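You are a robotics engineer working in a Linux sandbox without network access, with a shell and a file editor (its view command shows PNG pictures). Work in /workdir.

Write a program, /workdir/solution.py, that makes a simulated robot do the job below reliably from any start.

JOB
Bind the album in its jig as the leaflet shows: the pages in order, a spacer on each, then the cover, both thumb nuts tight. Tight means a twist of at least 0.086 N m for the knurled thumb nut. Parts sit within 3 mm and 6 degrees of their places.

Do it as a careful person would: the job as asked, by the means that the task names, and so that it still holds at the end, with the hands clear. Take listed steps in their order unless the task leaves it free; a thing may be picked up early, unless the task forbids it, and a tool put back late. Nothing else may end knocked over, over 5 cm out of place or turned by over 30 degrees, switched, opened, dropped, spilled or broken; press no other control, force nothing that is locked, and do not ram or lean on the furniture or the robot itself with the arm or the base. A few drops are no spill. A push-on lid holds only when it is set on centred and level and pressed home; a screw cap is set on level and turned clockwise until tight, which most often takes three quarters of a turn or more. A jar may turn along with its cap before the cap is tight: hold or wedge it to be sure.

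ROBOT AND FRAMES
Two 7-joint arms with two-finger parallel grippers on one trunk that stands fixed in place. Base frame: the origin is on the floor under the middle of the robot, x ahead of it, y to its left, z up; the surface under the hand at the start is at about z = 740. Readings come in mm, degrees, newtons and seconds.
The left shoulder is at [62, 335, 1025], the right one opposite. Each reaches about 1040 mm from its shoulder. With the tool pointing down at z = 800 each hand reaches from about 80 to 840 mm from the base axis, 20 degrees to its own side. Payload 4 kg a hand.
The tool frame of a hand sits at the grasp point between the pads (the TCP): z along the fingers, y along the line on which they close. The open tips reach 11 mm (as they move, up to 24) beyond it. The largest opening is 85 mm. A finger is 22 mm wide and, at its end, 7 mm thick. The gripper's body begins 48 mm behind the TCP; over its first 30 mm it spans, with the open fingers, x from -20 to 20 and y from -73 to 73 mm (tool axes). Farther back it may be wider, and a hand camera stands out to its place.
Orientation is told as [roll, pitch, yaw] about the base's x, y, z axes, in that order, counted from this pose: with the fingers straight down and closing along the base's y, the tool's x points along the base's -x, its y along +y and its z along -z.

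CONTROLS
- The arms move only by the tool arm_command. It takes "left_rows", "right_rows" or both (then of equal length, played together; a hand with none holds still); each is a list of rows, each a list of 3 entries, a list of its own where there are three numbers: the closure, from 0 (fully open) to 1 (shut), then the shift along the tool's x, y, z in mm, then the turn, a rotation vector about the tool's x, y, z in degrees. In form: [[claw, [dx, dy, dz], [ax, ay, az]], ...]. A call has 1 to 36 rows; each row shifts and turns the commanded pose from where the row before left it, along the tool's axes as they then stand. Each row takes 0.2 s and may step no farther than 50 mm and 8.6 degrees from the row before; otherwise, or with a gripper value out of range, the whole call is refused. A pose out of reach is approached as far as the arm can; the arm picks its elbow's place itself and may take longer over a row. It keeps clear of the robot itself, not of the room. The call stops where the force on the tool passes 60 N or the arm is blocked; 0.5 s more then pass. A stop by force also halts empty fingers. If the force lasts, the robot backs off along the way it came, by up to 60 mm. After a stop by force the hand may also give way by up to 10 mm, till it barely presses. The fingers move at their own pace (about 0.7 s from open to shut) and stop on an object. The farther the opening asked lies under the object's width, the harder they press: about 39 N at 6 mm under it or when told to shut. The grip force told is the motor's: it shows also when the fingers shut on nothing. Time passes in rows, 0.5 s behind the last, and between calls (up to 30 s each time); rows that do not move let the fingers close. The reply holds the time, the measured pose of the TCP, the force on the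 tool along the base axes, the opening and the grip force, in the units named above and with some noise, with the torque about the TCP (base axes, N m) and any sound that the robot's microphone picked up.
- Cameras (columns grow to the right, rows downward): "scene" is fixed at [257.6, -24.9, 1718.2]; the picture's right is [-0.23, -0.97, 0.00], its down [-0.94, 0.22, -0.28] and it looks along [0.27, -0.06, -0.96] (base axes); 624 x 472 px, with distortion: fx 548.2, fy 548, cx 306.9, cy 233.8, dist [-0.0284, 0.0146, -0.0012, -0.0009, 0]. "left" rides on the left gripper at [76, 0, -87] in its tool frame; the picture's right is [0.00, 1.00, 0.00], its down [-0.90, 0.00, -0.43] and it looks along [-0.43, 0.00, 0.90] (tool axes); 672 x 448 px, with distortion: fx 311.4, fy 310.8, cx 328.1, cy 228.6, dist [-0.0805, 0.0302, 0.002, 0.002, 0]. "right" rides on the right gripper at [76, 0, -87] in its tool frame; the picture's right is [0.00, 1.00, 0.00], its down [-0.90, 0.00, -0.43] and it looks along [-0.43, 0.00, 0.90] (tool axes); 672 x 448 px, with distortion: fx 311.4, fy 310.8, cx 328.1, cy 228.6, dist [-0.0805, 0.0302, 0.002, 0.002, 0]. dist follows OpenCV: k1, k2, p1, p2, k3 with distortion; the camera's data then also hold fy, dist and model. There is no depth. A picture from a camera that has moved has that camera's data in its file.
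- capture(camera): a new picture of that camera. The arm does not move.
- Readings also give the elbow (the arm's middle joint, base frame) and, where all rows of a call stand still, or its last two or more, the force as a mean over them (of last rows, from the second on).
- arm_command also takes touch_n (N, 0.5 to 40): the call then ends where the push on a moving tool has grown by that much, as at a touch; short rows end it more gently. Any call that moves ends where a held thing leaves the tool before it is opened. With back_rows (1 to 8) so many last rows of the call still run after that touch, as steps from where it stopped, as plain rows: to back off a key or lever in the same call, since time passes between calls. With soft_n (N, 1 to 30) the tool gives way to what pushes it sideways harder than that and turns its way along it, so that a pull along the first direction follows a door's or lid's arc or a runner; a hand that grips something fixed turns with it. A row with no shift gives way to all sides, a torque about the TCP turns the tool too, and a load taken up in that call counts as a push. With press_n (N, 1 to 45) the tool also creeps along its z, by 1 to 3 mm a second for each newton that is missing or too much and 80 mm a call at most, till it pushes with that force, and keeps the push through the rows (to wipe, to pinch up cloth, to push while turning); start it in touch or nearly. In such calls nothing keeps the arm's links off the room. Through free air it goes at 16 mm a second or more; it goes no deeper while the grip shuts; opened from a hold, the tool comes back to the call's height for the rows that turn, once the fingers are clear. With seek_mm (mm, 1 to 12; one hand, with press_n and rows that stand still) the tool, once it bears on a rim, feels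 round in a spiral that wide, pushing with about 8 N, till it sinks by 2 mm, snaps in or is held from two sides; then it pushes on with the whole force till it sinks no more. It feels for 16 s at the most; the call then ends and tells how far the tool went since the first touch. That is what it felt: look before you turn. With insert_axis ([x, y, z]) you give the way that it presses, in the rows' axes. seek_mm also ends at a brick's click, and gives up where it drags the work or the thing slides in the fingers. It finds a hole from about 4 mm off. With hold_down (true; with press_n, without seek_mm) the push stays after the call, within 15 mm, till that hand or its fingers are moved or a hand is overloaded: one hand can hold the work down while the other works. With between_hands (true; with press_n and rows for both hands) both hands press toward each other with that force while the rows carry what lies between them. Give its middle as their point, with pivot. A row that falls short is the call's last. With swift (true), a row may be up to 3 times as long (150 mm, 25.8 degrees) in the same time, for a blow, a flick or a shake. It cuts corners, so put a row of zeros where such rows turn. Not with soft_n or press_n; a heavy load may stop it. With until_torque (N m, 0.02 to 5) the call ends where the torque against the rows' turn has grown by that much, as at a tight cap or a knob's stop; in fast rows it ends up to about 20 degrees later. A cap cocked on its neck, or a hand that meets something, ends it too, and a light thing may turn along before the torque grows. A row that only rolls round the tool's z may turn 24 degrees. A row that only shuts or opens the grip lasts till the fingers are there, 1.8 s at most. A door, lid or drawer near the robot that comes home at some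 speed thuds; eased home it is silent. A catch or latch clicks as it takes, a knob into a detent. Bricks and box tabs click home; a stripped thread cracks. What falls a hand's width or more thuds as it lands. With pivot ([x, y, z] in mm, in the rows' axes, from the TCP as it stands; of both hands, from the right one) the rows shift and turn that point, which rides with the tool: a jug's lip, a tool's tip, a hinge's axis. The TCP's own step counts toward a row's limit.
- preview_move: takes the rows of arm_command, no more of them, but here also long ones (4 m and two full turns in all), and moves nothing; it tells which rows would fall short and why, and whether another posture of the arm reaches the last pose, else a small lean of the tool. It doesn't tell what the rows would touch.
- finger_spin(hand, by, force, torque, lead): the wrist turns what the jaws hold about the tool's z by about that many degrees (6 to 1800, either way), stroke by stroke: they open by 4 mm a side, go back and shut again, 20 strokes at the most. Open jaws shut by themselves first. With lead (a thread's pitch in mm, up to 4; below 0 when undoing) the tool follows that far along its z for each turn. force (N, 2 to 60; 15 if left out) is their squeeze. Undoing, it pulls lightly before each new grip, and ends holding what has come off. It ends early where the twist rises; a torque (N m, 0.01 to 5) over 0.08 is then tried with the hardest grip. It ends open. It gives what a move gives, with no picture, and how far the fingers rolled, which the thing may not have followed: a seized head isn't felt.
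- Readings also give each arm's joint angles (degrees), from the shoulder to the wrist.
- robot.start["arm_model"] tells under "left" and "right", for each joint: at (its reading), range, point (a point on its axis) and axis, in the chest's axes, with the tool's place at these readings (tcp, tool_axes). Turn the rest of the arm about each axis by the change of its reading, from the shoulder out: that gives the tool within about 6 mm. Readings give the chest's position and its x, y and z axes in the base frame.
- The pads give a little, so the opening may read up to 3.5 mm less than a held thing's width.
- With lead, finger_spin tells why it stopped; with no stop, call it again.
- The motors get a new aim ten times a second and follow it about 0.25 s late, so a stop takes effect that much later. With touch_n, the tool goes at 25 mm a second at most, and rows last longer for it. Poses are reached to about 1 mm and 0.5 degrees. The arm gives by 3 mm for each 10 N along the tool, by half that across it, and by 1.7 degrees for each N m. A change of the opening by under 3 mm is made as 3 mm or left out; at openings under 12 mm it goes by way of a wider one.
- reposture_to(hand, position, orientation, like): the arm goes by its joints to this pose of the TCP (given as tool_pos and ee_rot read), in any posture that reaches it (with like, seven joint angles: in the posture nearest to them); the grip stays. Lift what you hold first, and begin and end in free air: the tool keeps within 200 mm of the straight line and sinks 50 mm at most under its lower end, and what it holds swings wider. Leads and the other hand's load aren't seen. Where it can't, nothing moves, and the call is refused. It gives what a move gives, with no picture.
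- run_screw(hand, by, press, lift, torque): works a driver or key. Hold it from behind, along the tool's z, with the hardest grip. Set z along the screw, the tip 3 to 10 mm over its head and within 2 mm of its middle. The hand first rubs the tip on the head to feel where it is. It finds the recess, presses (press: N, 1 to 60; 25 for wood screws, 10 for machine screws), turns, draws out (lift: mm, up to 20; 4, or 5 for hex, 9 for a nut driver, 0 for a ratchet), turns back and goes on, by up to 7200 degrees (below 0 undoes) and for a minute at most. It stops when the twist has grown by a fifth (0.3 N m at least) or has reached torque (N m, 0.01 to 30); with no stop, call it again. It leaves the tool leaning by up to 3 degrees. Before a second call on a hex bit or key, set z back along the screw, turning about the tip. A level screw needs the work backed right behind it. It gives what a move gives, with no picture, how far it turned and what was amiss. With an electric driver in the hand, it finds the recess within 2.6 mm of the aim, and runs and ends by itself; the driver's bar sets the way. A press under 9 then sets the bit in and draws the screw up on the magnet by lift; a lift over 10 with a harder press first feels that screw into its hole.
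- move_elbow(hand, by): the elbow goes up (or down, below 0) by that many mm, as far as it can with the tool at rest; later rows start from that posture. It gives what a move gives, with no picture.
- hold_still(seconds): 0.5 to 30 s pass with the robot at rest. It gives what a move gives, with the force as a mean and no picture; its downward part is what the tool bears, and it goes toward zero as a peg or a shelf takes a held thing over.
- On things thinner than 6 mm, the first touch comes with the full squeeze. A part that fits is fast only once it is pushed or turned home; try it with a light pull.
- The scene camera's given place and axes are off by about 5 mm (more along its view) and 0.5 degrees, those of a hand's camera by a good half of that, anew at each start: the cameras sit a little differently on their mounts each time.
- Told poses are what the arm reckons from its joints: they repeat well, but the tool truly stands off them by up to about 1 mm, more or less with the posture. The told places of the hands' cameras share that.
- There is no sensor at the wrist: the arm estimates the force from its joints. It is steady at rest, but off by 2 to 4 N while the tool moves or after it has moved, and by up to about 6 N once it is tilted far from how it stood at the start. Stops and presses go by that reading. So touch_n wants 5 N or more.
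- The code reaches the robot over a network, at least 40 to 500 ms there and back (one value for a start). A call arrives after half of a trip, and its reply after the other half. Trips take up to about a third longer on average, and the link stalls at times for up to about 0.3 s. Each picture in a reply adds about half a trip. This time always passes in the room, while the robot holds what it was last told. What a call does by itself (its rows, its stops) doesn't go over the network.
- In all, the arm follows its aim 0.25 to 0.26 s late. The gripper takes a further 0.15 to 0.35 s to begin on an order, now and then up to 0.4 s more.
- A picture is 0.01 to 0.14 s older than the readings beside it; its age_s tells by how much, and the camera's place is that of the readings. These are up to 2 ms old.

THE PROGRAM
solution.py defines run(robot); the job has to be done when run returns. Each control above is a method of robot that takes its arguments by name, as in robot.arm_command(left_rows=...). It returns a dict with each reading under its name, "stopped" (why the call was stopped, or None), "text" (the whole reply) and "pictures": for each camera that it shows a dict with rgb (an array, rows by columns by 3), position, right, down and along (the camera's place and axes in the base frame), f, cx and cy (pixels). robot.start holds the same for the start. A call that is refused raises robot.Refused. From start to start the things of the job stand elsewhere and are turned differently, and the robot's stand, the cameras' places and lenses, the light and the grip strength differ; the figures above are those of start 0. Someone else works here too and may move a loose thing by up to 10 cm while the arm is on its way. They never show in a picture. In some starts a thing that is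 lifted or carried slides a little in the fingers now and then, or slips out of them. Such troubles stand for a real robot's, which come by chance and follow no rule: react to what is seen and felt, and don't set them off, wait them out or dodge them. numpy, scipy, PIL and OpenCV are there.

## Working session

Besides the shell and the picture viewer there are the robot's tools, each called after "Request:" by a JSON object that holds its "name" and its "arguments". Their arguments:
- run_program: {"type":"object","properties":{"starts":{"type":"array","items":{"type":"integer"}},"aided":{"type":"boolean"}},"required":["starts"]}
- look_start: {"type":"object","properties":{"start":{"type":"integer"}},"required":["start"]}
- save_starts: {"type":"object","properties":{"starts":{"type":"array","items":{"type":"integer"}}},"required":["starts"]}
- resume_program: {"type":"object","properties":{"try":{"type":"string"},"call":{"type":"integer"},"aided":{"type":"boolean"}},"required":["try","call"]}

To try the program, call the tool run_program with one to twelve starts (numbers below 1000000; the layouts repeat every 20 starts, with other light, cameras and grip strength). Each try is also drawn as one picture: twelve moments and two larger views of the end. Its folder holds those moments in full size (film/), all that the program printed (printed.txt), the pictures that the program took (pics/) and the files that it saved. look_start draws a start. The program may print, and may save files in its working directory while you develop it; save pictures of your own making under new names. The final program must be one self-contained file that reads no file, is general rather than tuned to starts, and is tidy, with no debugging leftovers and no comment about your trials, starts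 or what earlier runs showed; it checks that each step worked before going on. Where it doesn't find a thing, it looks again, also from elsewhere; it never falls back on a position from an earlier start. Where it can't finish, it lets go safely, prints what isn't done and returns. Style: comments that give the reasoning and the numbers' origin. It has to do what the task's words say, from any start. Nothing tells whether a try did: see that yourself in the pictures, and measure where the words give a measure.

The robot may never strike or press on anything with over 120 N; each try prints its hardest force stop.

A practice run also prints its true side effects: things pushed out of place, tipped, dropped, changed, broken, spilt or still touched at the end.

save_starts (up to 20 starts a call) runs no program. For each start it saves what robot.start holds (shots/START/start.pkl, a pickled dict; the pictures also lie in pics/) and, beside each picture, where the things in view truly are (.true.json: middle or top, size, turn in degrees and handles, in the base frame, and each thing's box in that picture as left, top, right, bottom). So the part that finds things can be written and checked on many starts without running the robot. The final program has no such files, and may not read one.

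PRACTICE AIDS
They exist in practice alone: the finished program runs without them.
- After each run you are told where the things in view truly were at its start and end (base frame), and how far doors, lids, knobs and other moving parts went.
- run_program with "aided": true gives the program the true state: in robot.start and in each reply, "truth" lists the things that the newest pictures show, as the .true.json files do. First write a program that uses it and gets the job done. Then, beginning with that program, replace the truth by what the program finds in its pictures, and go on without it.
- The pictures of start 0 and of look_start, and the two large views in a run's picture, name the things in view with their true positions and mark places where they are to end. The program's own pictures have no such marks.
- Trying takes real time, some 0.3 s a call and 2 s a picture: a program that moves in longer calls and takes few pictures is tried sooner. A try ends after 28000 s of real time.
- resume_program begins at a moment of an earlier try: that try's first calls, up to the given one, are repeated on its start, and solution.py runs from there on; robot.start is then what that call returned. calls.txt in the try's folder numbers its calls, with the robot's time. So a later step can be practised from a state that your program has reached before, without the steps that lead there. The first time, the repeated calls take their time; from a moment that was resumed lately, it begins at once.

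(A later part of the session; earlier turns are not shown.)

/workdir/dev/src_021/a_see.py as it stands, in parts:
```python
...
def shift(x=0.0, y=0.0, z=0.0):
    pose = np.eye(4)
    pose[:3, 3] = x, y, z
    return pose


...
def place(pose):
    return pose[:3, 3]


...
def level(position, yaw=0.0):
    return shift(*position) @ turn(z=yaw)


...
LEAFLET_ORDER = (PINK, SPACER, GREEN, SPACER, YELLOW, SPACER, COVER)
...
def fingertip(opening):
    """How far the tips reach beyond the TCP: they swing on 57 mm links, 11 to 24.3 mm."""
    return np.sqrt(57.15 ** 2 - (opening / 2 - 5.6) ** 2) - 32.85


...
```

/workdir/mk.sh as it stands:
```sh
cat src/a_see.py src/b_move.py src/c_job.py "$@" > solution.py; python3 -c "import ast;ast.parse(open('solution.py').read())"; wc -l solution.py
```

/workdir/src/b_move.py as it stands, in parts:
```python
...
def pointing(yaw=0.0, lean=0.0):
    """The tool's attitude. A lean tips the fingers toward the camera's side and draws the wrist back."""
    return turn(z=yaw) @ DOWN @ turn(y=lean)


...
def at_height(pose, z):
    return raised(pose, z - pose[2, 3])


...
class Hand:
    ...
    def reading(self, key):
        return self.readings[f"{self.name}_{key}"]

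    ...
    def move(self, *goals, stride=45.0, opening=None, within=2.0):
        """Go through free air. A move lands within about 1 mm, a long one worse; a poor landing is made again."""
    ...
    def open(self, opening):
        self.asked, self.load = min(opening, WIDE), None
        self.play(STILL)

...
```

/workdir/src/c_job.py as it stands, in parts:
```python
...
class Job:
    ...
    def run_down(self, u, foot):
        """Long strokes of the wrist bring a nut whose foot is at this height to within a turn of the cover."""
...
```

Request:
{"name": "run_program", "arguments": {"starts": [102,114,106,100,103,108,110,111,112,113,115,116], "aided": true}}

```text
start 102: the program ran to its end; ended at 720 s after 345 calls; force stops 0; side effects: none; picture: runs/025_start102/film.png
truly, at the start (base frame, mm): pink album page middle [620.0, -352.0, 760.0], turned -88.0 degrees; spacer strip middle [620.0, 67.0, 759.0], turned -90.0 degrees; green album page middle [620.0, 141.0, 760.0], turned -92.0 degrees; spacer strip middle [620.0, 220.0, 759.0], turned -90.0 degrees; yellow album page middle [620.0, -6.0, 760.0], turned -89.0 degrees; spacer strip middle [620.0, -428.0, 759.0], turned -90.0 degrees; front cover middle [620.0, -255.0, 759.0], turned -91.0 degrees; knurled thumb nut middle [461.0, -55.0, 754.0], turned -172.0 degrees; knurled thumb nut middle [688.0, -479.0, 754.0], turned 35.0 degrees; back cover middle [620.0, -130.0, 771.0], turned -90.0 degrees; album project board middle [580.0, -130.0, 750.0], turned -90.0 degrees
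truly, at the end (base frame, mm): pink album page middle [620.0, -134.0, 762.0], turned -90.0 degrees; green album page middle [621.0, -134.0, 767.0], turned -90.0 degrees; spacer strip middle [620.0, -111.0, 773.0], turned -90.0 degrees; yellow album page middle [620.0, -134.0, 772.0], turned -89.0 degrees; front cover middle [621.0, -130.0, 776.0], turned -90.0 degrees; knurled thumb nut middle [584.0, -111.0, 784.0], turned -62.0 degrees; knurled thumb nut middle [656.0, -110.0, 784.0], turned 126.0 degrees
The album is bound.

start 114: the program ran to its end; ended at 821 s after 350 calls; force stops 0; side effects: none; picture: runs/025_start114/film.png
truly, at the start (base frame, mm): pink album page middle [570.0, -302.0, 760.0], turned -88.0 degrees; spacer strip middle [570.0, 117.0, 759.0], turned -90.0 degrees; green album page middle [570.0, 191.0, 760.0], turned -92.0 degrees; spacer strip middle [570.0, 270.0, 759.0], turned -90.0 degrees; yellow album page middle [570.0, 44.0, 760.0], turned -89.0 degrees; spacer strip middle [570.0, -378.0, 759.0], turned -90.0 degrees; front cover middle [570.0, -205.0, 759.0], turned -91.0 degrees; knurled thumb nut middle [632.0, -415.0, 754.0], turned -65.0 degrees; knurled thumb nut middle [457.0, -63.0, 754.0], turned -157.0 degrees; back cover middle [570.0, -80.0, 771.0], turned -90.0 degrees; album project board middle [530.0, -80.0, 750.0], turned -90.0 degrees; album leaflet middle [845.0, -172.0, 873.0], turned -89.0 degrees
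truly, at the end (base frame, mm): pink album page middle [570.0, -84.0, 762.0], turned -90.0 degrees; green album page middle [570.0, -84.0, 767.0], turned -90.0 degrees; spacer strip middle [570.0, -60.0, 773.0], turned -90.0 degrees; yellow album page middle [571.0, -84.0, 772.0], turned -90.0 degrees; spacer strip middle [570.0, -60.0, 768.0], turned -90.0 degrees; front cover middle [569.0, -80.0, 776.0], turned -90.0 degrees; knurled thumb nut middle [606.0, -60.0, 784.0], turned 31.0 degrees; knurled thumb nut middle [534.0, -61.0, 784.0], turned -56.0 degrees
The album is bound.

start 106: the program ran to its end; ended at 744 s after 358 calls; force stops 0; side effects: none; picture: runs/025_start106/film.png
truly, at the start (base frame, mm): pink album page middle [670.0, -302.0, 760.0], turned -88.0 degrees; spacer strip middle [670.0, 117.0, 759.0], turned -90.0 degrees; green album page middle [670.0, 191.0, 760.0], turned -92.0 degrees; spacer strip middle [670.0, 270.0, 759.0], turned -90.0 degrees; yellow album page middle [670.0, 44.0, 760.0], turned -89.0 degrees; spacer strip middle [670.0, -378.0, 759.0], turned -90.0 degrees; front cover middle [670.0, -205.0, 759.0], turned -91.0 degrees; knurled thumb nut middle [583.0, 78.0, 754.0], turned -156.0 degrees; knurled thumb nut middle [501.0, -237.0, 754.0], turned -41.0 degrees; album project board middle [630.0, -80.0, 750.0], turned -90.0 degrees; back cover middle [670.0, -80.0, 771.0], turned -90.0 degrees
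truly, at the end (base frame, mm): pink album page middle [671.0, -84.0, 762.0], turned -89.0 degrees; green album page middle [670.0, -83.0, 767.0], turned -90.0 degrees; spacer strip middle [670.0, -61.0, 773.0], turned -90.0 degrees; yellow album page middle [670.0, -84.0, 772.0], turned -89.0 degrees; front cover middle [670.0, -80.0, 776.0], turned -90.0 degrees; knurled thumb nut middle [707.0, -61.0, 784.0], turned -43.0 degrees; knurled thumb nut middle [635.0, -61.0, 784.0], turned 71.0 degrees
The album is bound.

start 100: the program ran to its end; ended at 691 s after 341 calls; force stops 0; side effects: none; picture: runs/025_start100/film.png
truly, at the start (base frame, mm): pink album page middle [520.0, -302.0, 760.0], turned -88.0 degrees; spacer strip middle [520.0, 117.0, 759.0], turned -90.0 degrees; green album page middle [520.0, 191.0, 760.0], turned -92.0 degrees; spacer strip middle [520.0, 270.0, 759.0], turned -90.0 degrees; yellow album page middle [520.0, 44.0, 760.0], turned -89.0 degrees; spacer strip middle [520.0, -378.0, 759.0], turned -90.0 degrees; front cover middle [520.0, -205.0, 759.0], turned -91.0 degrees; knurled thumb nut middle [380.0, 63.0, 754.0], turned 29.0 degrees; knurled thumb nut middle [434.0, -274.0, 754.0], turned 7.0 degrees; back cover middle [520.0, -80.0, 771.0], turned -90.0 degrees; album project board middle [480.0, -80.0, 750.0], turned -90.0 degrees
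truly, at the end (base frame, mm): pink album page middle [521.0, -84.0, 762.0], turned -90.0 degrees; spacer strip middle [520.0, -61.0, 763.0], turned -90.0 degrees; green album page middle [520.0, -85.0, 767.0], turned -89.0 degrees; yellow album page middle [521.0, -84.0, 772.0], turned -90.0 degrees; front cover middle [519.0, -80.0, 776.0], turned -89.0 degrees; knurled thumb nut middle [484.0, -61.0, 784.0], turned 123.0 degrees; knurled thumb nut middle [556.0, -60.0, 784.0], turned 120.0 degrees
The album is bound.

start 103: the program ran to its end; ended at 713 s after 360 calls; force stops 0; side effects: none; picture: runs/025_start103/film.png
truly, at the start (base frame, mm): pink album page middle [520.0, -352.0, 760.0], turned -88.0 degrees; spacer strip middle [520.0, 67.0, 759.0], turned -90.0 degrees; green album page middle [520.0, 141.0, 760.0], turned -92.0 degrees; spacer strip middle [520.0, 220.0, 759.0], turned -90.0 degrees; yellow album page middle [520.0, -6.0, 760.0], turned -89.0 degrees; spacer strip middle [520.0, -428.0, 759.0], turned -90.0 degrees; front cover middle [520.0, -255.0, 759.0], turned -91.0 degrees; knurled thumb nut middle [435.0, -356.0, 754.0], turned -171.0 degrees; knurled thumb nut middle [400.0, -427.0, 754.0], turned 98.0 degrees; album project board middle [480.0, -130.0, 750.0], turned -90.0 degrees; back cover middle [520.0, -130.0, 771.0], turned -90.0 degrees
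truly, at the end (base frame, mm): pink album page middle [520.0, -133.0, 762.0], turned -90.0 degrees; spacer strip middle [521.0, -110.0, 763.0], turned -90.0 degrees; green album page middle [521.0, -133.0, 767.0], turned -90.0 degrees; yellow album page middle [521.0, -133.0, 772.0], turned -90.0 degrees; front cover middle [520.0, -129.0, 776.0], turned -90.0 degrees; knurled thumb nut middle [484.0, -110.0, 784.0], turned -56.0 degrees; knurled thumb nut middle [556.0, -110.0, 784.0], turned -135.0 degrees
Trying again: the fingers do not hold it.
The album is bound.

start 108: the program ran to its end; ended at 762 s after 352 calls; force stops 0; side effects: none; picture: runs/025_start108/film.png
truly, at the start (base frame, mm): pink album page middle [670.0, -302.0, 760.0], turned -88.0 degrees; spacer strip middle [670.0, 117.0, 759.0], turned -90.0 degrees; green album page middle [670.0, 191.0, 760.0], turned -92.0 degrees; spacer strip middle [670.0, 270.0, 759.0], turned -90.0 degrees; yellow album page middle [670.0, 44.0, 760.0], turned -89.0 degrees; spacer strip middle [670.0, -378.0, 759.0], turned -90.0 degrees; front cover middle [670.0, -205.0, 759.0], turned -91.0 degrees; knurled thumb nut middle [546.0, -144.0, 754.0], turned -8.0 degrees; knurled thumb nut middle [517.0, -42.0, 754.0], turned -128.0 degrees; album project board middle [630.0, -80.0, 750.0], turned -90.0 degrees; back cover middle [670.0, -80.0, 771.0], turned -90.0 degrees
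truly, at the end (base frame, mm): pink album page middle [671.0, -84.0, 762.0], turned -89.0 degrees; green album page middle [670.0, -84.0, 767.0], turned -89.0 degrees; spacer strip middle [670.0, -60.0, 773.0], turned -89.0 degrees; yellow album page middle [671.0, -83.0, 772.0], turned -89.0 degrees; front cover middle [671.0, -79.0, 776.0], turned -90.0 degrees; knurled thumb nut middle [706.0, -60.0, 784.0], turned 90.0 degrees; knurled thumb nut middle [634.0, -61.0, 784.0], turned -17.0 degrees
The album is bound.

start 110: the program ran to its end; ended at 845 s after 365 calls; force stops 0; side effects: none; picture: runs/025_start110/film.png
truly, at the start (base frame, mm): pink album page middle [520.0, -302.0, 760.0], turned -88.0 degrees; spacer strip middle [520.0, 117.0, 759.0], turned -90.0 degrees; green album page middle [520.0, 191.0, 760.0], turned -92.0 degrees; spacer strip middle [520.0, 270.0, 759.0], turned -90.0 degrees; yellow album page middle [520.0, 44.0, 760.0], turned -89.0 degrees; spacer strip middle [520.0, -378.0, 759.0], turned -90.0 degrees; front cover middle [520.0, -205.0, 759.0], turned -91.0 degrees; knurled thumb nut middle [344.0, -96.0, 754.0], turned -141.0 degrees; knurled thumb nut middle [414.0, -8.0, 754.0], turned 83.0 degrees; back cover middle [520.0, -80.0, 771.0], turned -90.0 degrees; album project board middle [480.0, -80.0, 750.0], turned -90.0 degrees
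truly, at the end (base frame, mm): pink album page middle [521.0, -84.0, 762.0], turned -89.0 degrees; spacer strip middle [520.0, -61.0, 763.0], turned -89.0 degrees; green album page middle [520.0, -83.0, 767.0], turned -90.0 degrees; yellow album page middle [520.0, -83.0, 772.0], turned -90.0 degrees; front cover middle [521.0, -79.0, 776.0], turned -90.0 degrees; knurled thumb nut middle [556.0, -60.0, 784.0], turned -43.0 degrees; knurled thumb nut middle [484.0, -61.0, 784.0], turned -169.0 degrees
The album is bound.

start 111: the program ran to its end; ended at 793 s after 357 calls; force stops 0; side effects: none; picture: runs/025_start111/film.png
truly, at the start (base frame, mm): pink album page middle [520.0, -402.0, 760.0], turned -88.0 degrees; spacer strip middle [520.0, 17.0, 759.0], turned -90.0 degrees; green album page middle [520.0, 91.0, 760.0], turned -92.0 degrees; spacer strip middle [520.0, 170.0, 759.0], turned -90.0 degrees; yellow album page middle [520.0, -56.0, 760.0], turned -89.0 degrees; spacer strip middle [520.0, -478.0, 759.0], turned -90.0 degrees; front cover middle [520.0, -305.0, 759.0], turned -91.0 degrees; knurled thumb nut middle [373.0, -47.0, 754.0], turned 152.0 degrees; knurled thumb nut middle [324.0, -408.0, 754.0], turned -24.0 degrees; album project board middle [480.0, -180.0, 750.0], turned -90.0 degrees; back cover middle [520.0, -180.0, 771.0], turned -90.0 degrees
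truly, at the end (base frame, mm): pink album page middle [521.0, -183.0, 762.0], turned -90.0 degrees; spacer strip middle [520.0, -160.0, 763.0], turned -90.0 degrees; green album page middle [521.0, -183.0, 767.0], turned -90.0 degrees; spacer strip middle [521.0, -160.0, 773.0], turned -90.0 degrees; yellow album page middle [521.0, -183.0, 772.0], turned -90.0 degrees; spacer strip middle [520.0, -160.0, 768.0], turned -90.0 degrees; front cover middle [521.0, -179.0, 776.0], turned -90.0 degrees; knurled thumb nut middle [485.0, -161.0, 784.0], turned -101.0 degrees; knurled thumb nut middle [557.0, -160.0, 784.0], turned 88.0 degrees
The album is bound.

start 112: the program ran to its end; ended at 793 s after 358 calls; force stops 0; side effects: none; picture: runs/025_start112/film.png
truly, at the start (base frame, mm): pink album page middle [670.0, -352.0, 760.0], turned -88.0 degrees; spacer strip middle [670.0, 67.0, 759.0], turned -90.0 degrees; green album page middle [670.0, 141.0, 760.0], turned -92.0 degrees; spacer strip middle [670.0, 220.0, 759.0], turned -90.0 degrees; yellow album page middle [670.0, -6.0, 760.0], turned -89.0 degrees; spacer strip middle [670.0, -428.0, 759.0], turned -90.0 degrees; front cover middle [670.0, -255.0, 759.0], turned -91.0 degrees; knurled thumb nut middle [563.0, -66.0, 754.0], turned -5.0 degrees; knurled thumb nut middle [539.0, -373.0, 754.0], turned -161.0 degrees; album project board middle [630.0, -130.0, 750.0], turned -90.0 degrees; back cover middle [670.0, -130.0, 771.0], turned -90.0 degrees
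truly, at the end (base frame, mm): pink album page middle [670.0, -134.0, 762.0], turned -89.0 degrees; green album page middle [670.0, -133.0, 767.0], turned -89.0 degrees; spacer strip middle [671.0, -110.0, 773.0], turned -90.0 degrees; yellow album page middle [671.0, -133.0, 772.0], turned -90.0 degrees; front cover middle [671.0, -129.0, 776.0], turned -89.0 degrees; knurled thumb nut middle [706.0, -110.0, 784.0], turned 105.0 degrees; knurled thumb nut middle [634.0, -111.0, 784.0], turned -57.0 degrees
The album is bound.

start 113: the program ran to its end; ended at 954 s after 406 calls; force stops 0; side effects: none; picture: runs/025_start113/film.png
truly, at the start (base frame, mm): pink album page middle [620.0, -352.0, 760.0], turned -88.0 degrees; spacer strip middle [620.0, 67.0, 759.0], turned -90.0 degrees; green album page middle [620.0, 141.0, 760.0], turned -92.0 degrees; spacer strip middle [620.0, 220.0, 759.0], turned -90.0 degrees; yellow album page middle [620.0, -6.0, 760.0], turned -89.0 degrees; spacer strip middle [620.0, -428.0, 759.0], turned -90.0 degrees; front cover middle [620.0, -255.0, 759.0], turned -91.0 degrees; knurled thumb nut middle [534.0, -277.0, 754.0], turned 87.0 degrees; knurled thumb nut middle [605.0, -496.0, 754.0], turned 4.0 degrees; album project board middle [580.0, -130.0, 750.0], turned -90.0 degrees; back cover middle [620.0, -130.0, 771.0], turned -90.0 degrees
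truly, at the end (base frame, mm): pink album page middle [621.0, -134.0, 762.0], turned -90.0 degrees; green album page middle [621.0, -134.0, 767.0], turned -90.0 degrees; spacer strip middle [620.0, -110.0, 773.0], turned -91.0 degrees; yellow album page middle [620.0, -133.0, 772.0], turned -90.0 degrees; front cover middle [621.0, -129.0, 776.0], turned -91.0 degrees; knurled thumb nut middle [584.0, -111.0, 784.0], turned -168.0 degrees; knurled thumb nut middle [656.0, -110.0, 784.0], turned 122.0 degrees
Trying again: the fingers do not hold it.
Trying again: the fingers do not hold it.
The album is bound.

start 115: the program ran to its end; ended at 2043 s after 1178 calls; force stops 0; side effects: album back was pushed out of place; picture: runs/025_start115/film.png
truly, at the start (base frame, mm): pink album page middle [520.0, -402.0, 760.0], turned -88.0 degrees; spacer strip middle [520.0, 17.0, 759.0], turned -90.0 degrees; green album page middle [520.0, 91.0, 760.0], turned -92.0 degrees; spacer strip middle [520.0, 170.0, 759.0], turned -90.0 degrees; yellow album page middle [520.0, -56.0, 760.0], turned -89.0 degrees; spacer strip middle [520.0, -478.0, 759.0], turned -90.0 degrees; front cover middle [520.0, -305.0, 759.0], turned -91.0 degrees; knurled thumb nut middle [389.0, -21.0, 754.0], turned 78.0 degrees; knurled thumb nut middle [417.0, -479.0, 754.0], turned -145.0 degrees; album project board middle [480.0, -180.0, 750.0], turned -90.0 degrees; back cover middle [520.0, -180.0, 771.0], turned -90.0 degrees
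truly, at the end (base frame, mm): pink album page middle [519.0, -128.0, 763.0], turned -163.0 degrees; spacer strip middle [540.0, -121.0, 764.0], turned -163.0 degrees; green album page middle [519.0, -128.0, 768.0], turned -163.0 degrees; yellow album page middle [519.0, -127.0, 773.0], turned -163.0 degrees; front cover middle [523.0, -126.0, 777.0], turned -163.0 degrees; knurled thumb nut middle [386.0, -162.0, 754.0], turned 69.0 degrees; knurled thumb nut middle [552.0, -156.0, 784.0], turned -107.0 degrees
Trying again: the nut does not go onto the post.
Trying again: the nut does not go onto the post.
Trying again: the nut does not go onto the post.
Trying again: the nut does not go onto the post.
Trying again: the nut does not go onto the post.
Trying again: the nut does not go onto the post.
Trying again: the nut does not go onto the post.
Trying again: the nut does not go onto the post.
Trying again: the nut does not go onto the post.
Trying again: the nut does not go onto the post.
Trying again: the nut does not go onto the post.
Trying again: the nut does not go onto the post.
Stopped, as a step failed too often. Not done: thumb nut.

start 116: the program ran to its end; ended at 769 s after 354 calls; force stops 0; side effects: none; picture: runs/025_start116/film.png
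truly, at the start (base frame, mm): pink album page middle [670.0, -302.0, 760.0], turned -88.0 degrees; spacer strip middle [670.0, 117.0, 759.0], turned -90.0 degrees; green album page middle [670.0, 191.0, 760.0], turned -92.0 degrees; spacer strip middle [670.0, 270.0, 759.0], turned -90.0 degrees; yellow album page middle [670.0, 44.0, 760.0], turned -89.0 degrees; spacer strip middle [670.0, -378.0, 759.0], turned -90.0 degrees; front cover middle [670.0, -205.0, 759.0], turned -91.0 degrees; knurled thumb nut middle [553.0, -116.0, 754.0], turned 44.0 degrees; knurled thumb nut middle [495.0, -150.0, 754.0], turned -22.0 degrees; album project board middle [630.0, -80.0, 750.0], turned -90.0 degrees; back cover middle [670.0, -80.0, 771.0], turned -90.0 degrees
truly, at the end (base frame, mm): pink album page middle [670.0, -84.0, 762.0], turned -89.0 degrees; green album page middle [670.0, -83.0, 767.0], turned -90.0 degrees; spacer strip middle [669.0, -60.0, 773.0], turned -90.0 degrees; yellow album page middle [670.0, -84.0, 772.0], turned -90.0 degrees; front cover middle [669.0, -80.0, 776.0], turned -90.0 degrees; knurled thumb nut middle [634.0, -61.0, 784.0], turned 153.0 degrees; knurled thumb nut middle [706.0, -60.0, 784.0], turned 83.0 degrees
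The album is bound.
```

```bash
cd /workdir; grep -n "stack (cover) -> True" runs/025_start115/trace.txt; awk '/stack \(cover\) -> True/{f=1} f{print; n++} n>34{exit}' runs/025_start115/trace.txt | cut -c1-230; grep -n finger_spin runs/025_start115/calls.txt | head
```

```text
161:349 stack (cover) -> True
349 stack (cover) -> True
   look 37 right [-64, 26, -41, 133, 34, 21, -4]
   look 38 right [-76, 31, -44, 125, 34, 26, 8]
   blob [ 417.35 -479.56  753.61] 17.7 17.3 60
   blob [ 417.32 -478.56  753.61] 19.2 17.3 84
   blob [ 417.34 -479.61  756.15] 17.6 17.1 70
   blob [ 417.31 -479.63  756.15] 18.9 17.0 84
354 inspect_nut (nut [ 415.96 -481.46  753.61    0.      0.      0.  ]) -> ([ 417.34 -479.61  756.09    0.      0.      0.  ])
364 pick_nut  -> 0 ['load', '[ -0.29   0.    19.11 179.9   -0.    -0.31]']
   stop right stopped in row 6 (right hand): the force on the tool changed by as much as was asked; the  [519.8, -161.4, 804.7] [-0.4, -0.7, 1.7] [-0.15, -0.02, -0.03] 18.0
   look 39 right [-14, 61, -66, 94, 60, 67, 83]
   blob [ 520.61 -161.84  783.66] 25.3 15.9 153
372 gauge_nut  -> None ['load', '[ -0.83   0.    21.08  46.22 173.65  -0.18]']
   stop right stopped in row 7 (right hand): the force on the tool changed by as much as was asked; the  [554.9, -160.4, 809.9] [2.3, -2.6, 2.5] [0.22, 0.17, -0.01] 18.0
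382 set_nut_on_post  -> 782.82 ['load', '[ -0.83   0.    21.08  46.22 173.65  -0.18]']
480 run_down (36.00 782.82) -> None
   stop right the twist at the wrist rose to the torque asked for [554.3, -162.1, 804.9] [0.8, -1.4, 1.2] [0.26, 0.15, -0.03] 26.4
539 tighten (36.00) -> True
   stop right stopped in row 11 (right hand): the force on the tool changed by as much as was asked; the [556.3, -160.7, 813.8] [-1.5, 0.0, 1.3] [-0.14, -0.15, 0.03] 0.0
549 feel_height ([ 555.88 -161.43  785.66] 797.66 789.66) -> 789.73
549 fasten  -> True
   look 40 right [59, 27, 5, 118, 14, 29, -67]
   look 41 right [54, 22, 6, 128, 16, 23, -63]
   blob [388.79 -21.47 753.71] 17.5 17.2 -160
   blob [389.18 -20.76 753.71] 18.8 17.3 88
   blob [388.75 -21.52 755.59] 17.3 17.0 46
   blob [389.14 -21.49 755.59] 18.6 17.1 87
554 inspect_nut (nut [385.81 -23.46 753.71   0.     0.     0.  ]) -> ([388.75 -21.52 755.68   0.     0.     0.  ])
564 pick_nut  -> 0 ['load', '[ -0.22   0.    19.32 179.8   -0.31   0.31]']
   stop right stopped in row 6 (right hand): the force on the tool changed by as much as was asked; the  [519.9, -161.2, 805.3] [-0.4, -1.9, 2.6] [0.13, 0.1, 0.05] 18.0
   look 42 right [-6, 50, -44, 95, 42, 53, 96]
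   blob [ 520.4  -161.53  783.66] 24.3 16.2 149
572 gauge_nut  -> None ['load', '[ -0.22   0.    21.62  46.19 173.88  -0.04]']
   stop right stopped in row 7 (right hand): the force on the tool changed by as much as was asked; the  [519.7, -161.5, 805.0] [0.8, -0.8, 1.3] [-0.01, 0.37, 0.16] 17.6
   look 43 right [-6, 49, -44, 95, 41, 53, 96]
260:260 495.4 s finger_spin
265:265 512.5 s finger_spin
271:271 535.9 s finger_spin
```

View /workdir/runs/025_start115/film.png

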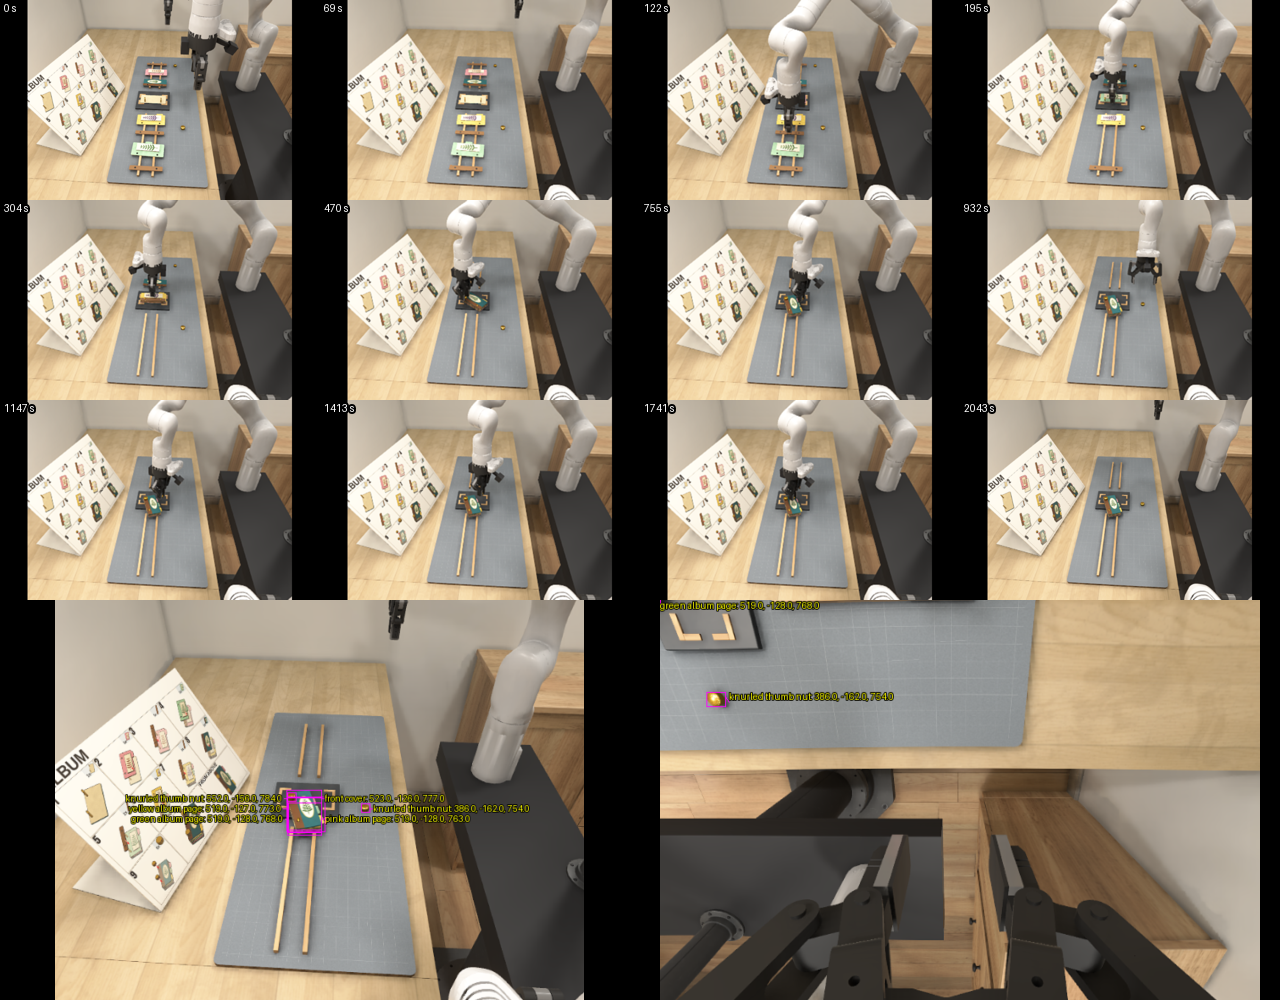

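```bash
cd /workdir; grep -l finger_spin runs/*/solution.py | tr '\n' ' '; echo; grep -h "finger_spin\|until_torque" dev/e*.py | cut -c1-200; grep -l "rolled" runs/*/printed.txt | while read f; do echo == $f; grep -h "rolled" $f | cut -c1-200 | head -8; done; awk '$2>378 && $2<400' runs/025_start115/calls.txt | tr '\n' ';'
```

```text
runs/007_start20/solution.py runs/010_start20/solution.py runs/016_start20/solution.py runs/017_start20/solution.py runs/018_start9/solution.py runs/019_start9/solution.py runs/020_start9/solution.py runs/021_start106/solution.py runs/021_start109/solution.py runs/022_start106/solution.py runs/023_start101/solution.py runs/023_start102/solution.py runs/023_start104/solution.py runs/023_start105/solution.py runs/023_start107/solution.py runs/023_start114/solution.py runs/024_start101/solution.py runs/025_start100/solution.py runs/025_start102/solution.py runs/025_start103/solution.py runs/025_start106/solution.py runs/025_start108/solution.py runs/025_start110/solution.py runs/025_start111/solution.py runs/025_start112/solution.py runs/025_start113/solution.py runs/025_start114/solution.py runs/025_start115/solution.py runs/025_start116/solution.py 
        r = robot.finger_spin(hand='right', by=180, force=18, torque=tq, lead=0.8); h.note(r)
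        r=b.last=robot.finger_spin(hand=h,by=360,force=20,torque=T,lead=0.8)
== runs/007_start20/printed.txt
['fingers rolled: 360.0', 'strokes: 4'] [-0.27, 0.11, 0.16]
['fingers rolled: 360.0', 'strokes: 4'] [-0.2, 0.19, 0.19]
['fingers rolled: 360.0', 'strokes: 4'] [-0.32, 0.18, -0.01]
['fingers rolled: 360.0', 'strokes: 4'] [-0.14, 0.14, 0.06]
['fingers rolled: 360.0', 'strokes: 4'] [-0.31, -0.18, 0.07]
['fingers rolled: 360.0', 'strokes: 4'] [-0.23, -0.11, 0.19]
['fingers rolled: 41.0', 'strokes: 2', 'stopped: the twist at the wrist rose to the torque asked for'] [-0.28, 0.16, 0.16]
['fingers rolled: 2.0', 'strokes: 2', 'stopped: the twist at the wrist rose to the torque asked for'] [-0.4, 0.1, 0.13]
== runs/010_start20/printed.txt
0.05 317.9 [483.6, -61.7, 803.2] [0.2, 0.1, 86.5] ['fingers rolled: 188.0', 'strokes: 3', 'stopped: the twist at the wrist rose to the torque asked for']    [('knur', [484.0, -61.0, 784.0], 16.0, 0), 
0.07 334.4 [483.6, -61.2, 803.1] [-0.1, -0.1, -159.1] ['fingers rolled: 2.0', 'strokes: 2', 'stopped: the twist at the wrist rose to the torque asked for']    [('knur', [484.0, -61.0, 784.0], 0.0, 0),
0.086 347.7 [484.5, -60.9, 804.2] [-0.3, -0.1, -161.9] ['fingers rolled: 12.0', 'strokes: 2', 'stopped: the twist at the wrist rose to the torque asked for']    [('knur', [484.0, -61.0, 784.0], -5.0, 
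0.1 362.0 [484.1, -61.1, 803.7] [-0.1, -0.2, -164.6] ['fingers rolled: 18.0', 'strokes: 2', 'stopped: the twist at the wrist rose to the torque asked for']    [('knur', [484.0, -61.0, 784.0], -7.0, 0)
0.12 376.4 [484.8, -60.7, 802.9] [-0.2, 0.1, -170.5] ['fingers rolled: 22.0', 'strokes: 2', 'stopped: the twist at the wrist rose to the torque asked for']    [('knur', [484.0, -61.0, 784.0], -13.0, 0
0.15 390.3 [484.2, -60.6, 804.2] [-0.2, 0.1, -155.2] ['fingers rolled: 2.0', 'strokes: 2', 'stopped: the twist at the wrist rose to the torque asked for']    [('knur', [484.0, -61.0, 784.0], -28.0, 0)
0.2 403.3 [484.2, -60.8, 804.2] [-0.1, 0.0, -154.0] ['fingers rolled: 2.0', 'strokes: 2', 'stopped: the twist at the wrist rose to the torque asked for']    [('knur', [484.0, -61.0, 784.0], -41.0, 0),
0.25 416.9 [483.9, -60.3, 803.5] [0.0, 0.0, -160.2] ['fingers rolled: 11.0', 'strokes: 2', 'stopped: the twist at the wrist rose to the torque asked for']    [('knur', [484.0, -61.0, 784.0], -47.0, 0)
== runs/024_start101/printed.txt
0.05 | the twist at the wrist rose to the torque asked for | ['fingers rolled: 119.0'] [0.1, 0.14, 0.09] yaw 71 [([434.0, -61.0, 784.0], {'yaw': 124.0})]
0.05 | the twist at the wrist rose to the torque asked for | ['fingers rolled: 2.0'] [0.17, 0.18, -0.28] yaw 146 [([434.0, -61.0, 784.0], {'yaw': 123.0})]
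0.086 | the twist at the wrist rose to the torque asked for | ['fingers rolled: 2.0'] [0.21, -0.22, -0.08] yaw 137 [([434.0, -61.0, 784.0], {'yaw': 114.0})]
0.086 | the twist at the wrist rose to the torque asked for | ['fingers rolled: 2.0'] [0.45, 0.04, 0.03] yaw 135 [([434.0, -61.0, 784.0], {'yaw': 112.0})]
0.12 | the twist at the wrist rose to the torque asked for | ['fingers rolled: 18.0'] [0.2, 0.07, -0.18] yaw 128 [([434.0, -61.0, 784.0], {'yaw': 106.0})]
0.17 | the twist at the wrist rose to the torque asked for | ['fingers rolled: 31.0'] [0.22, 0.13, 0.01] yaw 146 [([434.0, -61.0, 784.0], {'yaw': 90.0})]
0.17 | the twist at the wrist rose to the torque asked for | ['fingers rolled: 2.0'] [0.36, 0.43, 0.12] yaw 146 [([434.0, -61.0, 784.0], {'yaw': 78.0})]
0.25 | the twist at the wrist rose to the torque asked for | ['fingers rolled: 2.0'] [0.52, 0.46, 0.07] yaw 139 [([434.0, -61.0, 784.0], {'yaw': 72.0})]
216 378.8 s arm_command;217 380.1 s arm_command;218 382.3 s arm_command;219 386.1 s arm_command;220 387.5 s arm_command;221 391.1 s arm_command;222 392.8 s arm_command;223 395.4 s arm_command;224 399.3 s arm_command;
```

```bash
cd /workdir; grep calib runs/025_start115/trace.txt | cut -c1-150; cat > dev/e15.py <<'EOF'

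np.set_printoptions(precision=2, suppress=True, linewidth=200)
def run(robot):
    R = dict(robot.start); R.update(robot.capture(camera='right')); R['pictures'].update(robot.capture(camera='left')['pictures'])
    class Rb:
        start = R
        def __getattr__(s, n): return getattr(robot, n)
    job = Job(Rb()); h = job.right
    job.jig = level((519.88, -161.43, 759.66), 0); job.stacked = list(LEAFLET_ORDER)
    h.asked, h.load, h.load_width, h.astray = 10, np.eye(4), 18, False
    def truth():
        r = robot.capture(camera='right')
        return [(t['name'][:5], t['centre'], t['yaw'], t.get('tilt')) for t in r['truth'] if ('nut' in t['name'] and t['centre'][0] > 470) or 'front' in t['name']]
    play = h.play
    def p(steps, **o):
        s = play(steps, **o)
        if len(steps) == 12 and steps[0][5] > 0: print('%.0f' % h.readings['t'], place(h.pose), h.reading('ft_force'), h.reading('moment'), h.reading('width'), h.reading('grip_force'), truth())
        return s
    h.play = p
    print(place(h.pose), truth())
    job.run_down(36, 782.82)
EOF
sh mk.sh dev/e15.py
```

```text
   calib [ 519.88 -161.44  760.      0.01   -0.      0.02] 0.93 [ 1.58 -0.52 -0.02  0.04  0.1   0.  ]
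   calib [ 519.88 -161.44  759.66    0.02   -0.      0.02] 0.93 [ 1.58 -0.64  0.27  0.05  0.1   0.  ]
   calib [ 519.88 -161.44  759.66    0.02   -0.      0.02] 0.93 [-0.73  0.27  2.97 -0.02  0.03  0.08]
64 calibrate_left  -> True
1320 solution.py
```

Request:
{"name": "resume_program", "arguments": {"try": "025_start115", "call": 218, "aided": true}}

```text
start 115: the program ran to its end; ended at 487 s after 51 calls; force stops 0; side effects: none; picture: runs/026_start115/film.png
truly, at the start (base frame, mm): pink album page middle [520.0, -402.0, 760.0], turned -88.0 degrees; spacer strip middle [520.0, 17.0, 759.0], turned -90.0 degrees; green album page middle [520.0, 91.0, 760.0], turned -92.0 degrees; spacer strip middle [520.0, 170.0, 759.0], turned -90.0 degrees; yellow album page middle [520.0, -56.0, 760.0], turned -89.0 degrees; spacer strip middle [520.0, -478.0, 759.0], turned -90.0 degrees; front cover middle [520.0, -305.0, 759.0], turned -91.0 degrees; knurled thumb nut middle [389.0, -21.0, 754.0], turned 78.0 degrees; knurled thumb nut middle [417.0, -479.0, 754.0], turned -145.0 degrees; album project board middle [480.0, -180.0, 750.0], turned -90.0 degrees; back cover middle [520.0, -180.0, 771.0], turned -90.0 degrees
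truly, at the end (base frame, mm): pink album page middle [519.0, -184.0, 762.0], turned -90.0 degrees; spacer strip middle [519.0, -161.0, 763.0], turned -90.0 degrees; green album page middle [520.0, -184.0, 767.0], turned -91.0 degrees; spacer strip middle [519.0, -161.0, 773.0], turned -90.0 degrees; yellow album page middle [519.0, -184.0, 772.0], turned -90.0 degrees; spacer strip middle [519.0, -161.0, 768.0], turned -90.0 degrees; front cover middle [519.0, -180.0, 776.0], turned -91.0 degrees; knurled thumb nut middle [389.0, -21.0, 754.0], turned 78.0 degrees; knurled thumb nut middle [556.0, -161.0, 784.0], turned -100.0 degrees; back cover middle [520.0, -180.0, 771.0], turned -90.0 degrees; album project board middle [480.0, -180.0, 750.0], turned -90.0 degrees; album leaflet middle [809.0, -99.0, 873.0], turned -103.0 degrees
[ 554.8 -160.3  809.8] [('front', [519.0, -180.0, 777.0], -90.0, 0), ('knurl', [556.0, -161.0, 789.0], 3.0, 0)]
387 [ 554.8 -160.8  810. ] [0.3, -2.2, 0.7] [-0.04, 0.08, 0.06] 18.0 27.1 [('front', [519.0, -180.0, 777.0], -90.0, 0), ('knurl', [555.0, -160.0, 789.0], 122.0, 0)]
401 [ 556.2 -160.4  809.2] [-0.1, -1.7, 0.7] [-0.02, 0.27, 0.0] 17.2 23.2 [('front', [520.0, -180.0, 777.0], -90.0, 0), ('knurl', [556.0, -161.0, 788.0], -114.0, 0)]
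415 [ 555.6 -160.9  807.8] [-0.6, -1.8, 1.0] [0.18, -0.07, 0.02] 18.0 30.4 [('front', [520.0, -180.0, 777.0], -90.0, 1), ('knurl', [556.0, -160.0, 787.0], 9.0, 1)]
428 [ 555.6 -160.3  806.7] [2.0, -1.2, 2.2] [-0.12, 0.35, 0.12] 18.4 31.8 [('front', [520.0, -180.0, 777.0], -90.0, 0), ('knurl', [556.0, -161.0, 787.0], 129.0, 0)]
443 [ 556.2 -160.3  806.6] [1.3, -2.5, 1.5] [0.09, 0.41, -0.07] 17.2 22.5 [('front', [520.0, -179.0, 778.0], -91.0, 1), ('knurl', [557.0, -160.0, 787.0], -111.0, 1)]
456 [ 555.3 -160.7  806.3] [1.6, -1.4, 1.2] [0.06, 0.42, -0.14] 17.2 23.1 [('front', [519.0, -179.0, 777.0], -91.0, 1), ('knurl', [556.0, -160.0, 786.0], 21.0, 1)]
469 [ 555.6 -160.7  806.3] [1.3, -2.2, 0.9] [0.15, 0.29, -0.16] 18.4 32.0 [('front', [519.0, -180.0, 777.0], -91.0, 0), ('knurl', [556.0, -161.0, 786.0], 142.0, 0)]
483 [ 555.2 -161.9  805.6] [1.1, -0.4, 2.0] [0.09, 0.21, 0.04] 18.0 32.2 [('front', [519.0, -180.0, 777.0], -91.0, 1), ('knurl', [556.0, -162.0, 786.0], -100.0, 1)]
```

```bash
cd /workdir; awk '$2>378 && $2<540' runs/025_start115/calls.txt | awk '{printf "%s:%s(%.1f)%s ", $1,$2,$2-p, ($4=="arm_command"?"":$4); p=$2}'; ls runs/025_start115/film
```

```text
216:378.8(378.8) 217:380.1(1.3) 218:382.3(2.2) 219:386.1(3.8) 220:387.5(1.4) 221:391.1(3.6) 222:392.8(1.7) 223:395.4(2.6) 224:399.3(3.9) 225:400.9(1.6) 226:404.9(4.0) 227:406.3(1.4) 228:408.1(1.8) 229:411.9(3.8) 230:413.5(1.6) 231:417.5(4.0) 232:418.9(1.4) 233:420.2(1.3) 234:422.0(1.8) 235:425.9(3.9) 236:427.5(1.6) 237:431.3(3.8) 238:432.7(1.4) 239:435.2(2.5) 240:439.1(3.9) 241:440.7(1.6) 242:444.6(3.9) 243:445.9(1.3) 244:447.7(1.8) 245:451.6(3.9) 246:453.1(1.5) 247:457.0(3.9) 248:458.4(1.4) 249:460.3(1.9) 250:464.2(3.9) 251:465.8(1.6) 252:469.7(3.9) 253:471.1(1.4) 254:473.5(2.4) 255:477.4(3.9) 256:479.0(1.6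) 257:480.1(1.1) 258:484.2(4.1) 259:485.6(1.4) 260:495.4(9.8)finger_spin 261:496.6(1.2) 262:499.6(3.0) 263:501.3(1.7) 264:502.7(1.4) 265:512.5(9.8)finger_spin 266:513.7(1.2) 267:515.2(1.5) 268:520.8(5.6) 269:522.5(1.7) 270:523.9(1.4) 271:535.9(12.0)finger_spin 272:537.0(1.1) 273:538.6(1.6) 00_0s.png
01_69s.png
02_122s.png
03_195s.png
04_304s.png
05_470s.png
06_755s.png
07_932s.png
08_1147s.png
09_1413s.png
10_1741s.png
11_2043s.png
```

```bash
cd /workdir; cat > dev/e16.py <<'EOF'

def run(robot):
    S = robot.start
    print({k: S[k] for k in S if k.startswith('right') and 'joint' not in k and 'elbow' not in k})
    for c in ('right', 'scene'):
        print([(t['name'][:9], t['centre'], t['yaw'], t.get('tilt')) for t in robot.capture(camera=c)['truth'] if 'nut' in t['name'] or 'cover' in t['name']])
EOF
sh mk.sh dev/e16.py
```

```text
1305 solution.py
```

Request:
{"name": "resume_program", "arguments": {"try": "025_start115", "call": 249, "aided": true}}

```text
start 115: the program ran to its end; ended at 461 s after 2 calls; force stops 0; side effects: album nut is still touched; picture: runs/027_start115/film.png
truly, at the start (base frame, mm): pink album page middle [520.0, -402.0, 760.0], turned -88.0 degrees; spacer strip middle [520.0, 17.0, 759.0], turned -90.0 degrees; green album page middle [520.0, 91.0, 760.0], turned -92.0 degrees; spacer strip middle [520.0, 170.0, 759.0], turned -90.0 degrees; yellow album page middle [520.0, -56.0, 760.0], turned -89.0 degrees; spacer strip middle [520.0, -478.0, 759.0], turned -90.0 degrees; front cover middle [520.0, -305.0, 759.0], turned -91.0 degrees; knurled thumb nut middle [389.0, -21.0, 754.0], turned 78.0 degrees; knurled thumb nut middle [417.0, -479.0, 754.0], turned -145.0 degrees; album project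 board middle [480.0, -180.0, 750.0], turned -90.0 degrees; back cover middle [520.0, -180.0, 771.0], turned -90.0 degrees
truly, at the end (base frame, mm): pink album page middle [519.0, -185.0, 764.0], turned -91.0 degrees; spacer strip middle [519.0, -162.0, 764.0], turned -91.0 degrees; green album page middle [520.0, -185.0, 769.0], turned -91.0 degrees; spacer strip middle [519.0, -162.0, 774.0], turned -91.0 degrees; yellow album page middle [519.0, -184.0, 774.0], turned -91.0 degrees; spacer strip middle [519.0, -162.0, 769.0], turned -91.0 degrees; front cover middle [519.0, -180.0, 778.0], turned -92.0 degrees; knurled thumb nut middle [389.0, -21.0, 754.0], turned 78.0 degrees; knurled thumb nut middle [556.0, -161.0, 786.0], turned 10.0 degrees; back cover middle [520.0, -180.0, 773.0], turned -91.0 degrees; album project board middle [480.0, -180.0, 750.0], turned -90.0 degrees; album leaflet middle [809.0, -99.0, 873.0], turned -103.0 degrees
{'right_tool_pos': [556.0, -161.3, 804.9], 'right_ee_rot': [-0.3, 0.1, -30.3], 'right_ft_force': [-0.7, -2.6, 2.0], 'right_mean force': [-0.5, -2.41, 2.1], 'right_moment': [0.35, 0.06, 0.05], 'right_width': 18.4, 'right_grip_force': 32.6}
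[('front cov', [519.0, -180.0, 778.0], -92.0, 3), ('knurled t', [389.0, -21.0, 754.0], 78.0, 0), ('knurled t', [556.0, -161.0, 786.0], 10.0, 3), ('back cove', [520.0, -180.0, 773.0], -91.0, 3)]
[('front cov', [519.0, -180.0, 778.0], -92.0, 3), ('knurled t', [389.0, -21.0, 754.0], 78.0, 0), ('knurled t', [556.0, -161.0, 786.0], 10.0, 3), ('back cove', [520.0, -180.0, 773.0], -91.0, 3)]
```

```bash
cd /workdir; cat > dev/e17.py <<'EOF'

np.set_printoptions(precision=1, suppress=True, linewidth=200)
def run(robot):
    R = dict(robot.start); R.update(robot.capture(camera='right')); R['pictures'].update(robot.capture(camera='left')['pictures'])
    h = Hand(robot, 'right', R)
    post = level((555.88, -161.43, 0))
    def truth():
        r = robot.capture(camera='right')
        return ' '.join('%s %s y%d t%d' % (t['name'][:1], [int(c) for c in t['centre']], t['yaw'], t.get('tilt')) for t in r['truth'] if ('nut' in t['name'] and t['centre'][0] > 470) or 'front' in t['name'])
    foot = 782.82
    h.asked = 10
    h.play([(0, 0, .044, 0, 0, 20)] * 12); foot -= .533
    for dx, dy in ((0, 1.5), (0, -1.5), (1.5, 0), (-1.5, 0), (1, 1), (-1, -1), (0, 1.5), (0, -1.5)):
        h.open(28)
        h.play([(0, 0, 0, 0, 0, -20)] * 12)
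        h.move(at_height(post, foot + TIPS + fingertip(18)) @ shift(dx, dy) @ pointing(150), within=1)
        o = truth()
        h.asked = 18 - SQ; h.play(np.zeros((3, 6)))
        h.play([(0, 0, PRESS, 0, 0, 0)] + [(0, 0, .044, 0, 0, 20)] * 12); foot -= .533
        print((dx, dy), 'open', o, '| end', truth(), place(h.pose), h.reading('grip_force'), h.reading('ft_force')[2])
    h.open(28); print(truth())
EOF
echo "SQ, PRESS, TIPS = 8, 0, 2" > dev/v.py; sh mk.sh dev/e17.py dev/v.py
```

```text
1321 solution.py
```

Request:
{"name": "resume_program", "arguments": {"try": "025_start115", "call": 218, "aided": true}}

```text
start 115: the program ran to its end; ended at 499 s after 61 calls; force stops 0; side effects: none; picture: runs/028_start115/film.png
truly, at the start (base frame, mm): pink album page middle [520.0, -402.0, 760.0], turned -88.0 degrees; spacer strip middle [520.0, 17.0, 759.0], turned -90.0 degrees; green album page middle [520.0, 91.0, 760.0], turned -92.0 degrees; spacer strip middle [520.0, 170.0, 759.0], turned -90.0 degrees; yellow album page middle [520.0, -56.0, 760.0], turned -89.0 degrees; spacer strip middle [520.0, -478.0, 759.0], turned -90.0 degrees; front cover middle [520.0, -305.0, 759.0], turned -91.0 degrees; knurled thumb nut middle [389.0, -21.0, 754.0], turned 78.0 degrees; knurled thumb nut middle [417.0, -479.0, 754.0], turned -145.0 degrees; album project board middle [480.0, -180.0, 750.0], turned -90.0 degrees; back cover middle [520.0, -180.0, 771.0], turned -90.0 degrees
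truly, at the end (base frame, mm): pink album page middle [520.0, -184.0, 762.0], turned -90.0 degrees; spacer strip middle [520.0, -162.0, 763.0], turned -90.0 degrees; green album page middle [521.0, -185.0, 767.0], turned -90.0 degrees; spacer strip middle [520.0, -162.0, 773.0], turned -90.0 degrees; yellow album page middle [520.0, -185.0, 772.0], turned -90.0 degrees; spacer strip middle [520.0, -162.0, 768.0], turned -90.0 degrees; front cover middle [520.0, -181.0, 776.0], turned -90.0 degrees; knurled thumb nut middle [389.0, -21.0, 754.0], turned 78.0 degrees; knurled thumb nut middle [557.0, -162.0, 784.0], turned 23.0 degrees; back cover middle [520.0, -181.0, 771.0], turned -90.0 degrees; album project board middle [480.0, -180.0, 750.0], turned -90.0 degrees; album leaflet middle [809.0, -99.0, 873.0], turned -103.0 degrees
(0, 1.5) open f [519, -180, 776] y-90 t0 k [555, -160, 788] y122 t0 | end f [520, -179, 777] y-90 t1 k [556, -160, 788] y-113 t1 [ 555.6 -160.2  808.5] 23.1 0.7
(0, -1.5) open f [520, -180, 776] y-90 t0 k [556, -160, 787] y-113 t0 | end f [520, -181, 777] y-90 t1 k [556, -162, 788] y21 t1 [ 555.9 -162.3  807.5] 22.9 3.0
(1.5, 0) open f [520, -181, 776] y-90 t0 k [556, -162, 787] y21 t0 | end f [521, -180, 778] y-90 t1 k [557, -161, 788] y142 t1 [ 556.7 -160.4  808.1] 31.9 1.5
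(-1.5, 0) open f [520, -180, 776] y-90 t0 k [556, -161, 786] y142 t0 | end f [519, -180, 778] y-90 t2 k [555, -160, 787] y-100 t2 [ 554.8 -161.2  807. ] 32.0 1.5
(1, 1) open f [519, -180, 776] y-90 t0 k [555, -161, 786] y-100 t0 | end f [520, -180, 777] y-91 t1 k [557, -161, 787] y21 t1 [ 556.  -159.8  806.8] 22.4 0.8
(-1, -1) open f [520, -180, 776] y-91 t0 k [557, -161, 785] y21 t0 | end f [519, -181, 777] y-90 t0 k [555, -162, 785] y146 t0 [ 555.1 -162.2  804.8] 31.3 1.5
(0, 1.5) open f [519, -181, 776] y-90 t0 k [555, -162, 785] y146 t0 | end f [519, -179, 778] y-90 t2 k [556, -160, 785] y-94 t2 [ 555.2 -160.2  805.4] 31.4 1.7
(0, -1.5) open f [519, -180, 776] y-90 t0 k [556, -160, 784] y-94 t0 | end f [520, -182, 778] y-91 t3 k [557, -163, 786] y23 t3 [ 556.3 -161.6  805.6] 23.0 1.5
f [520, -181, 776] y-90 t0 k [557, -162, 784] y23 t0
```

```bash
cd /workdir; echo "SQ, PRESS, TIPS = 4, 2, 4" > dev/v.py; sh mk.sh dev/e17.py dev/v.py
```

```text
1321 solution.py
```

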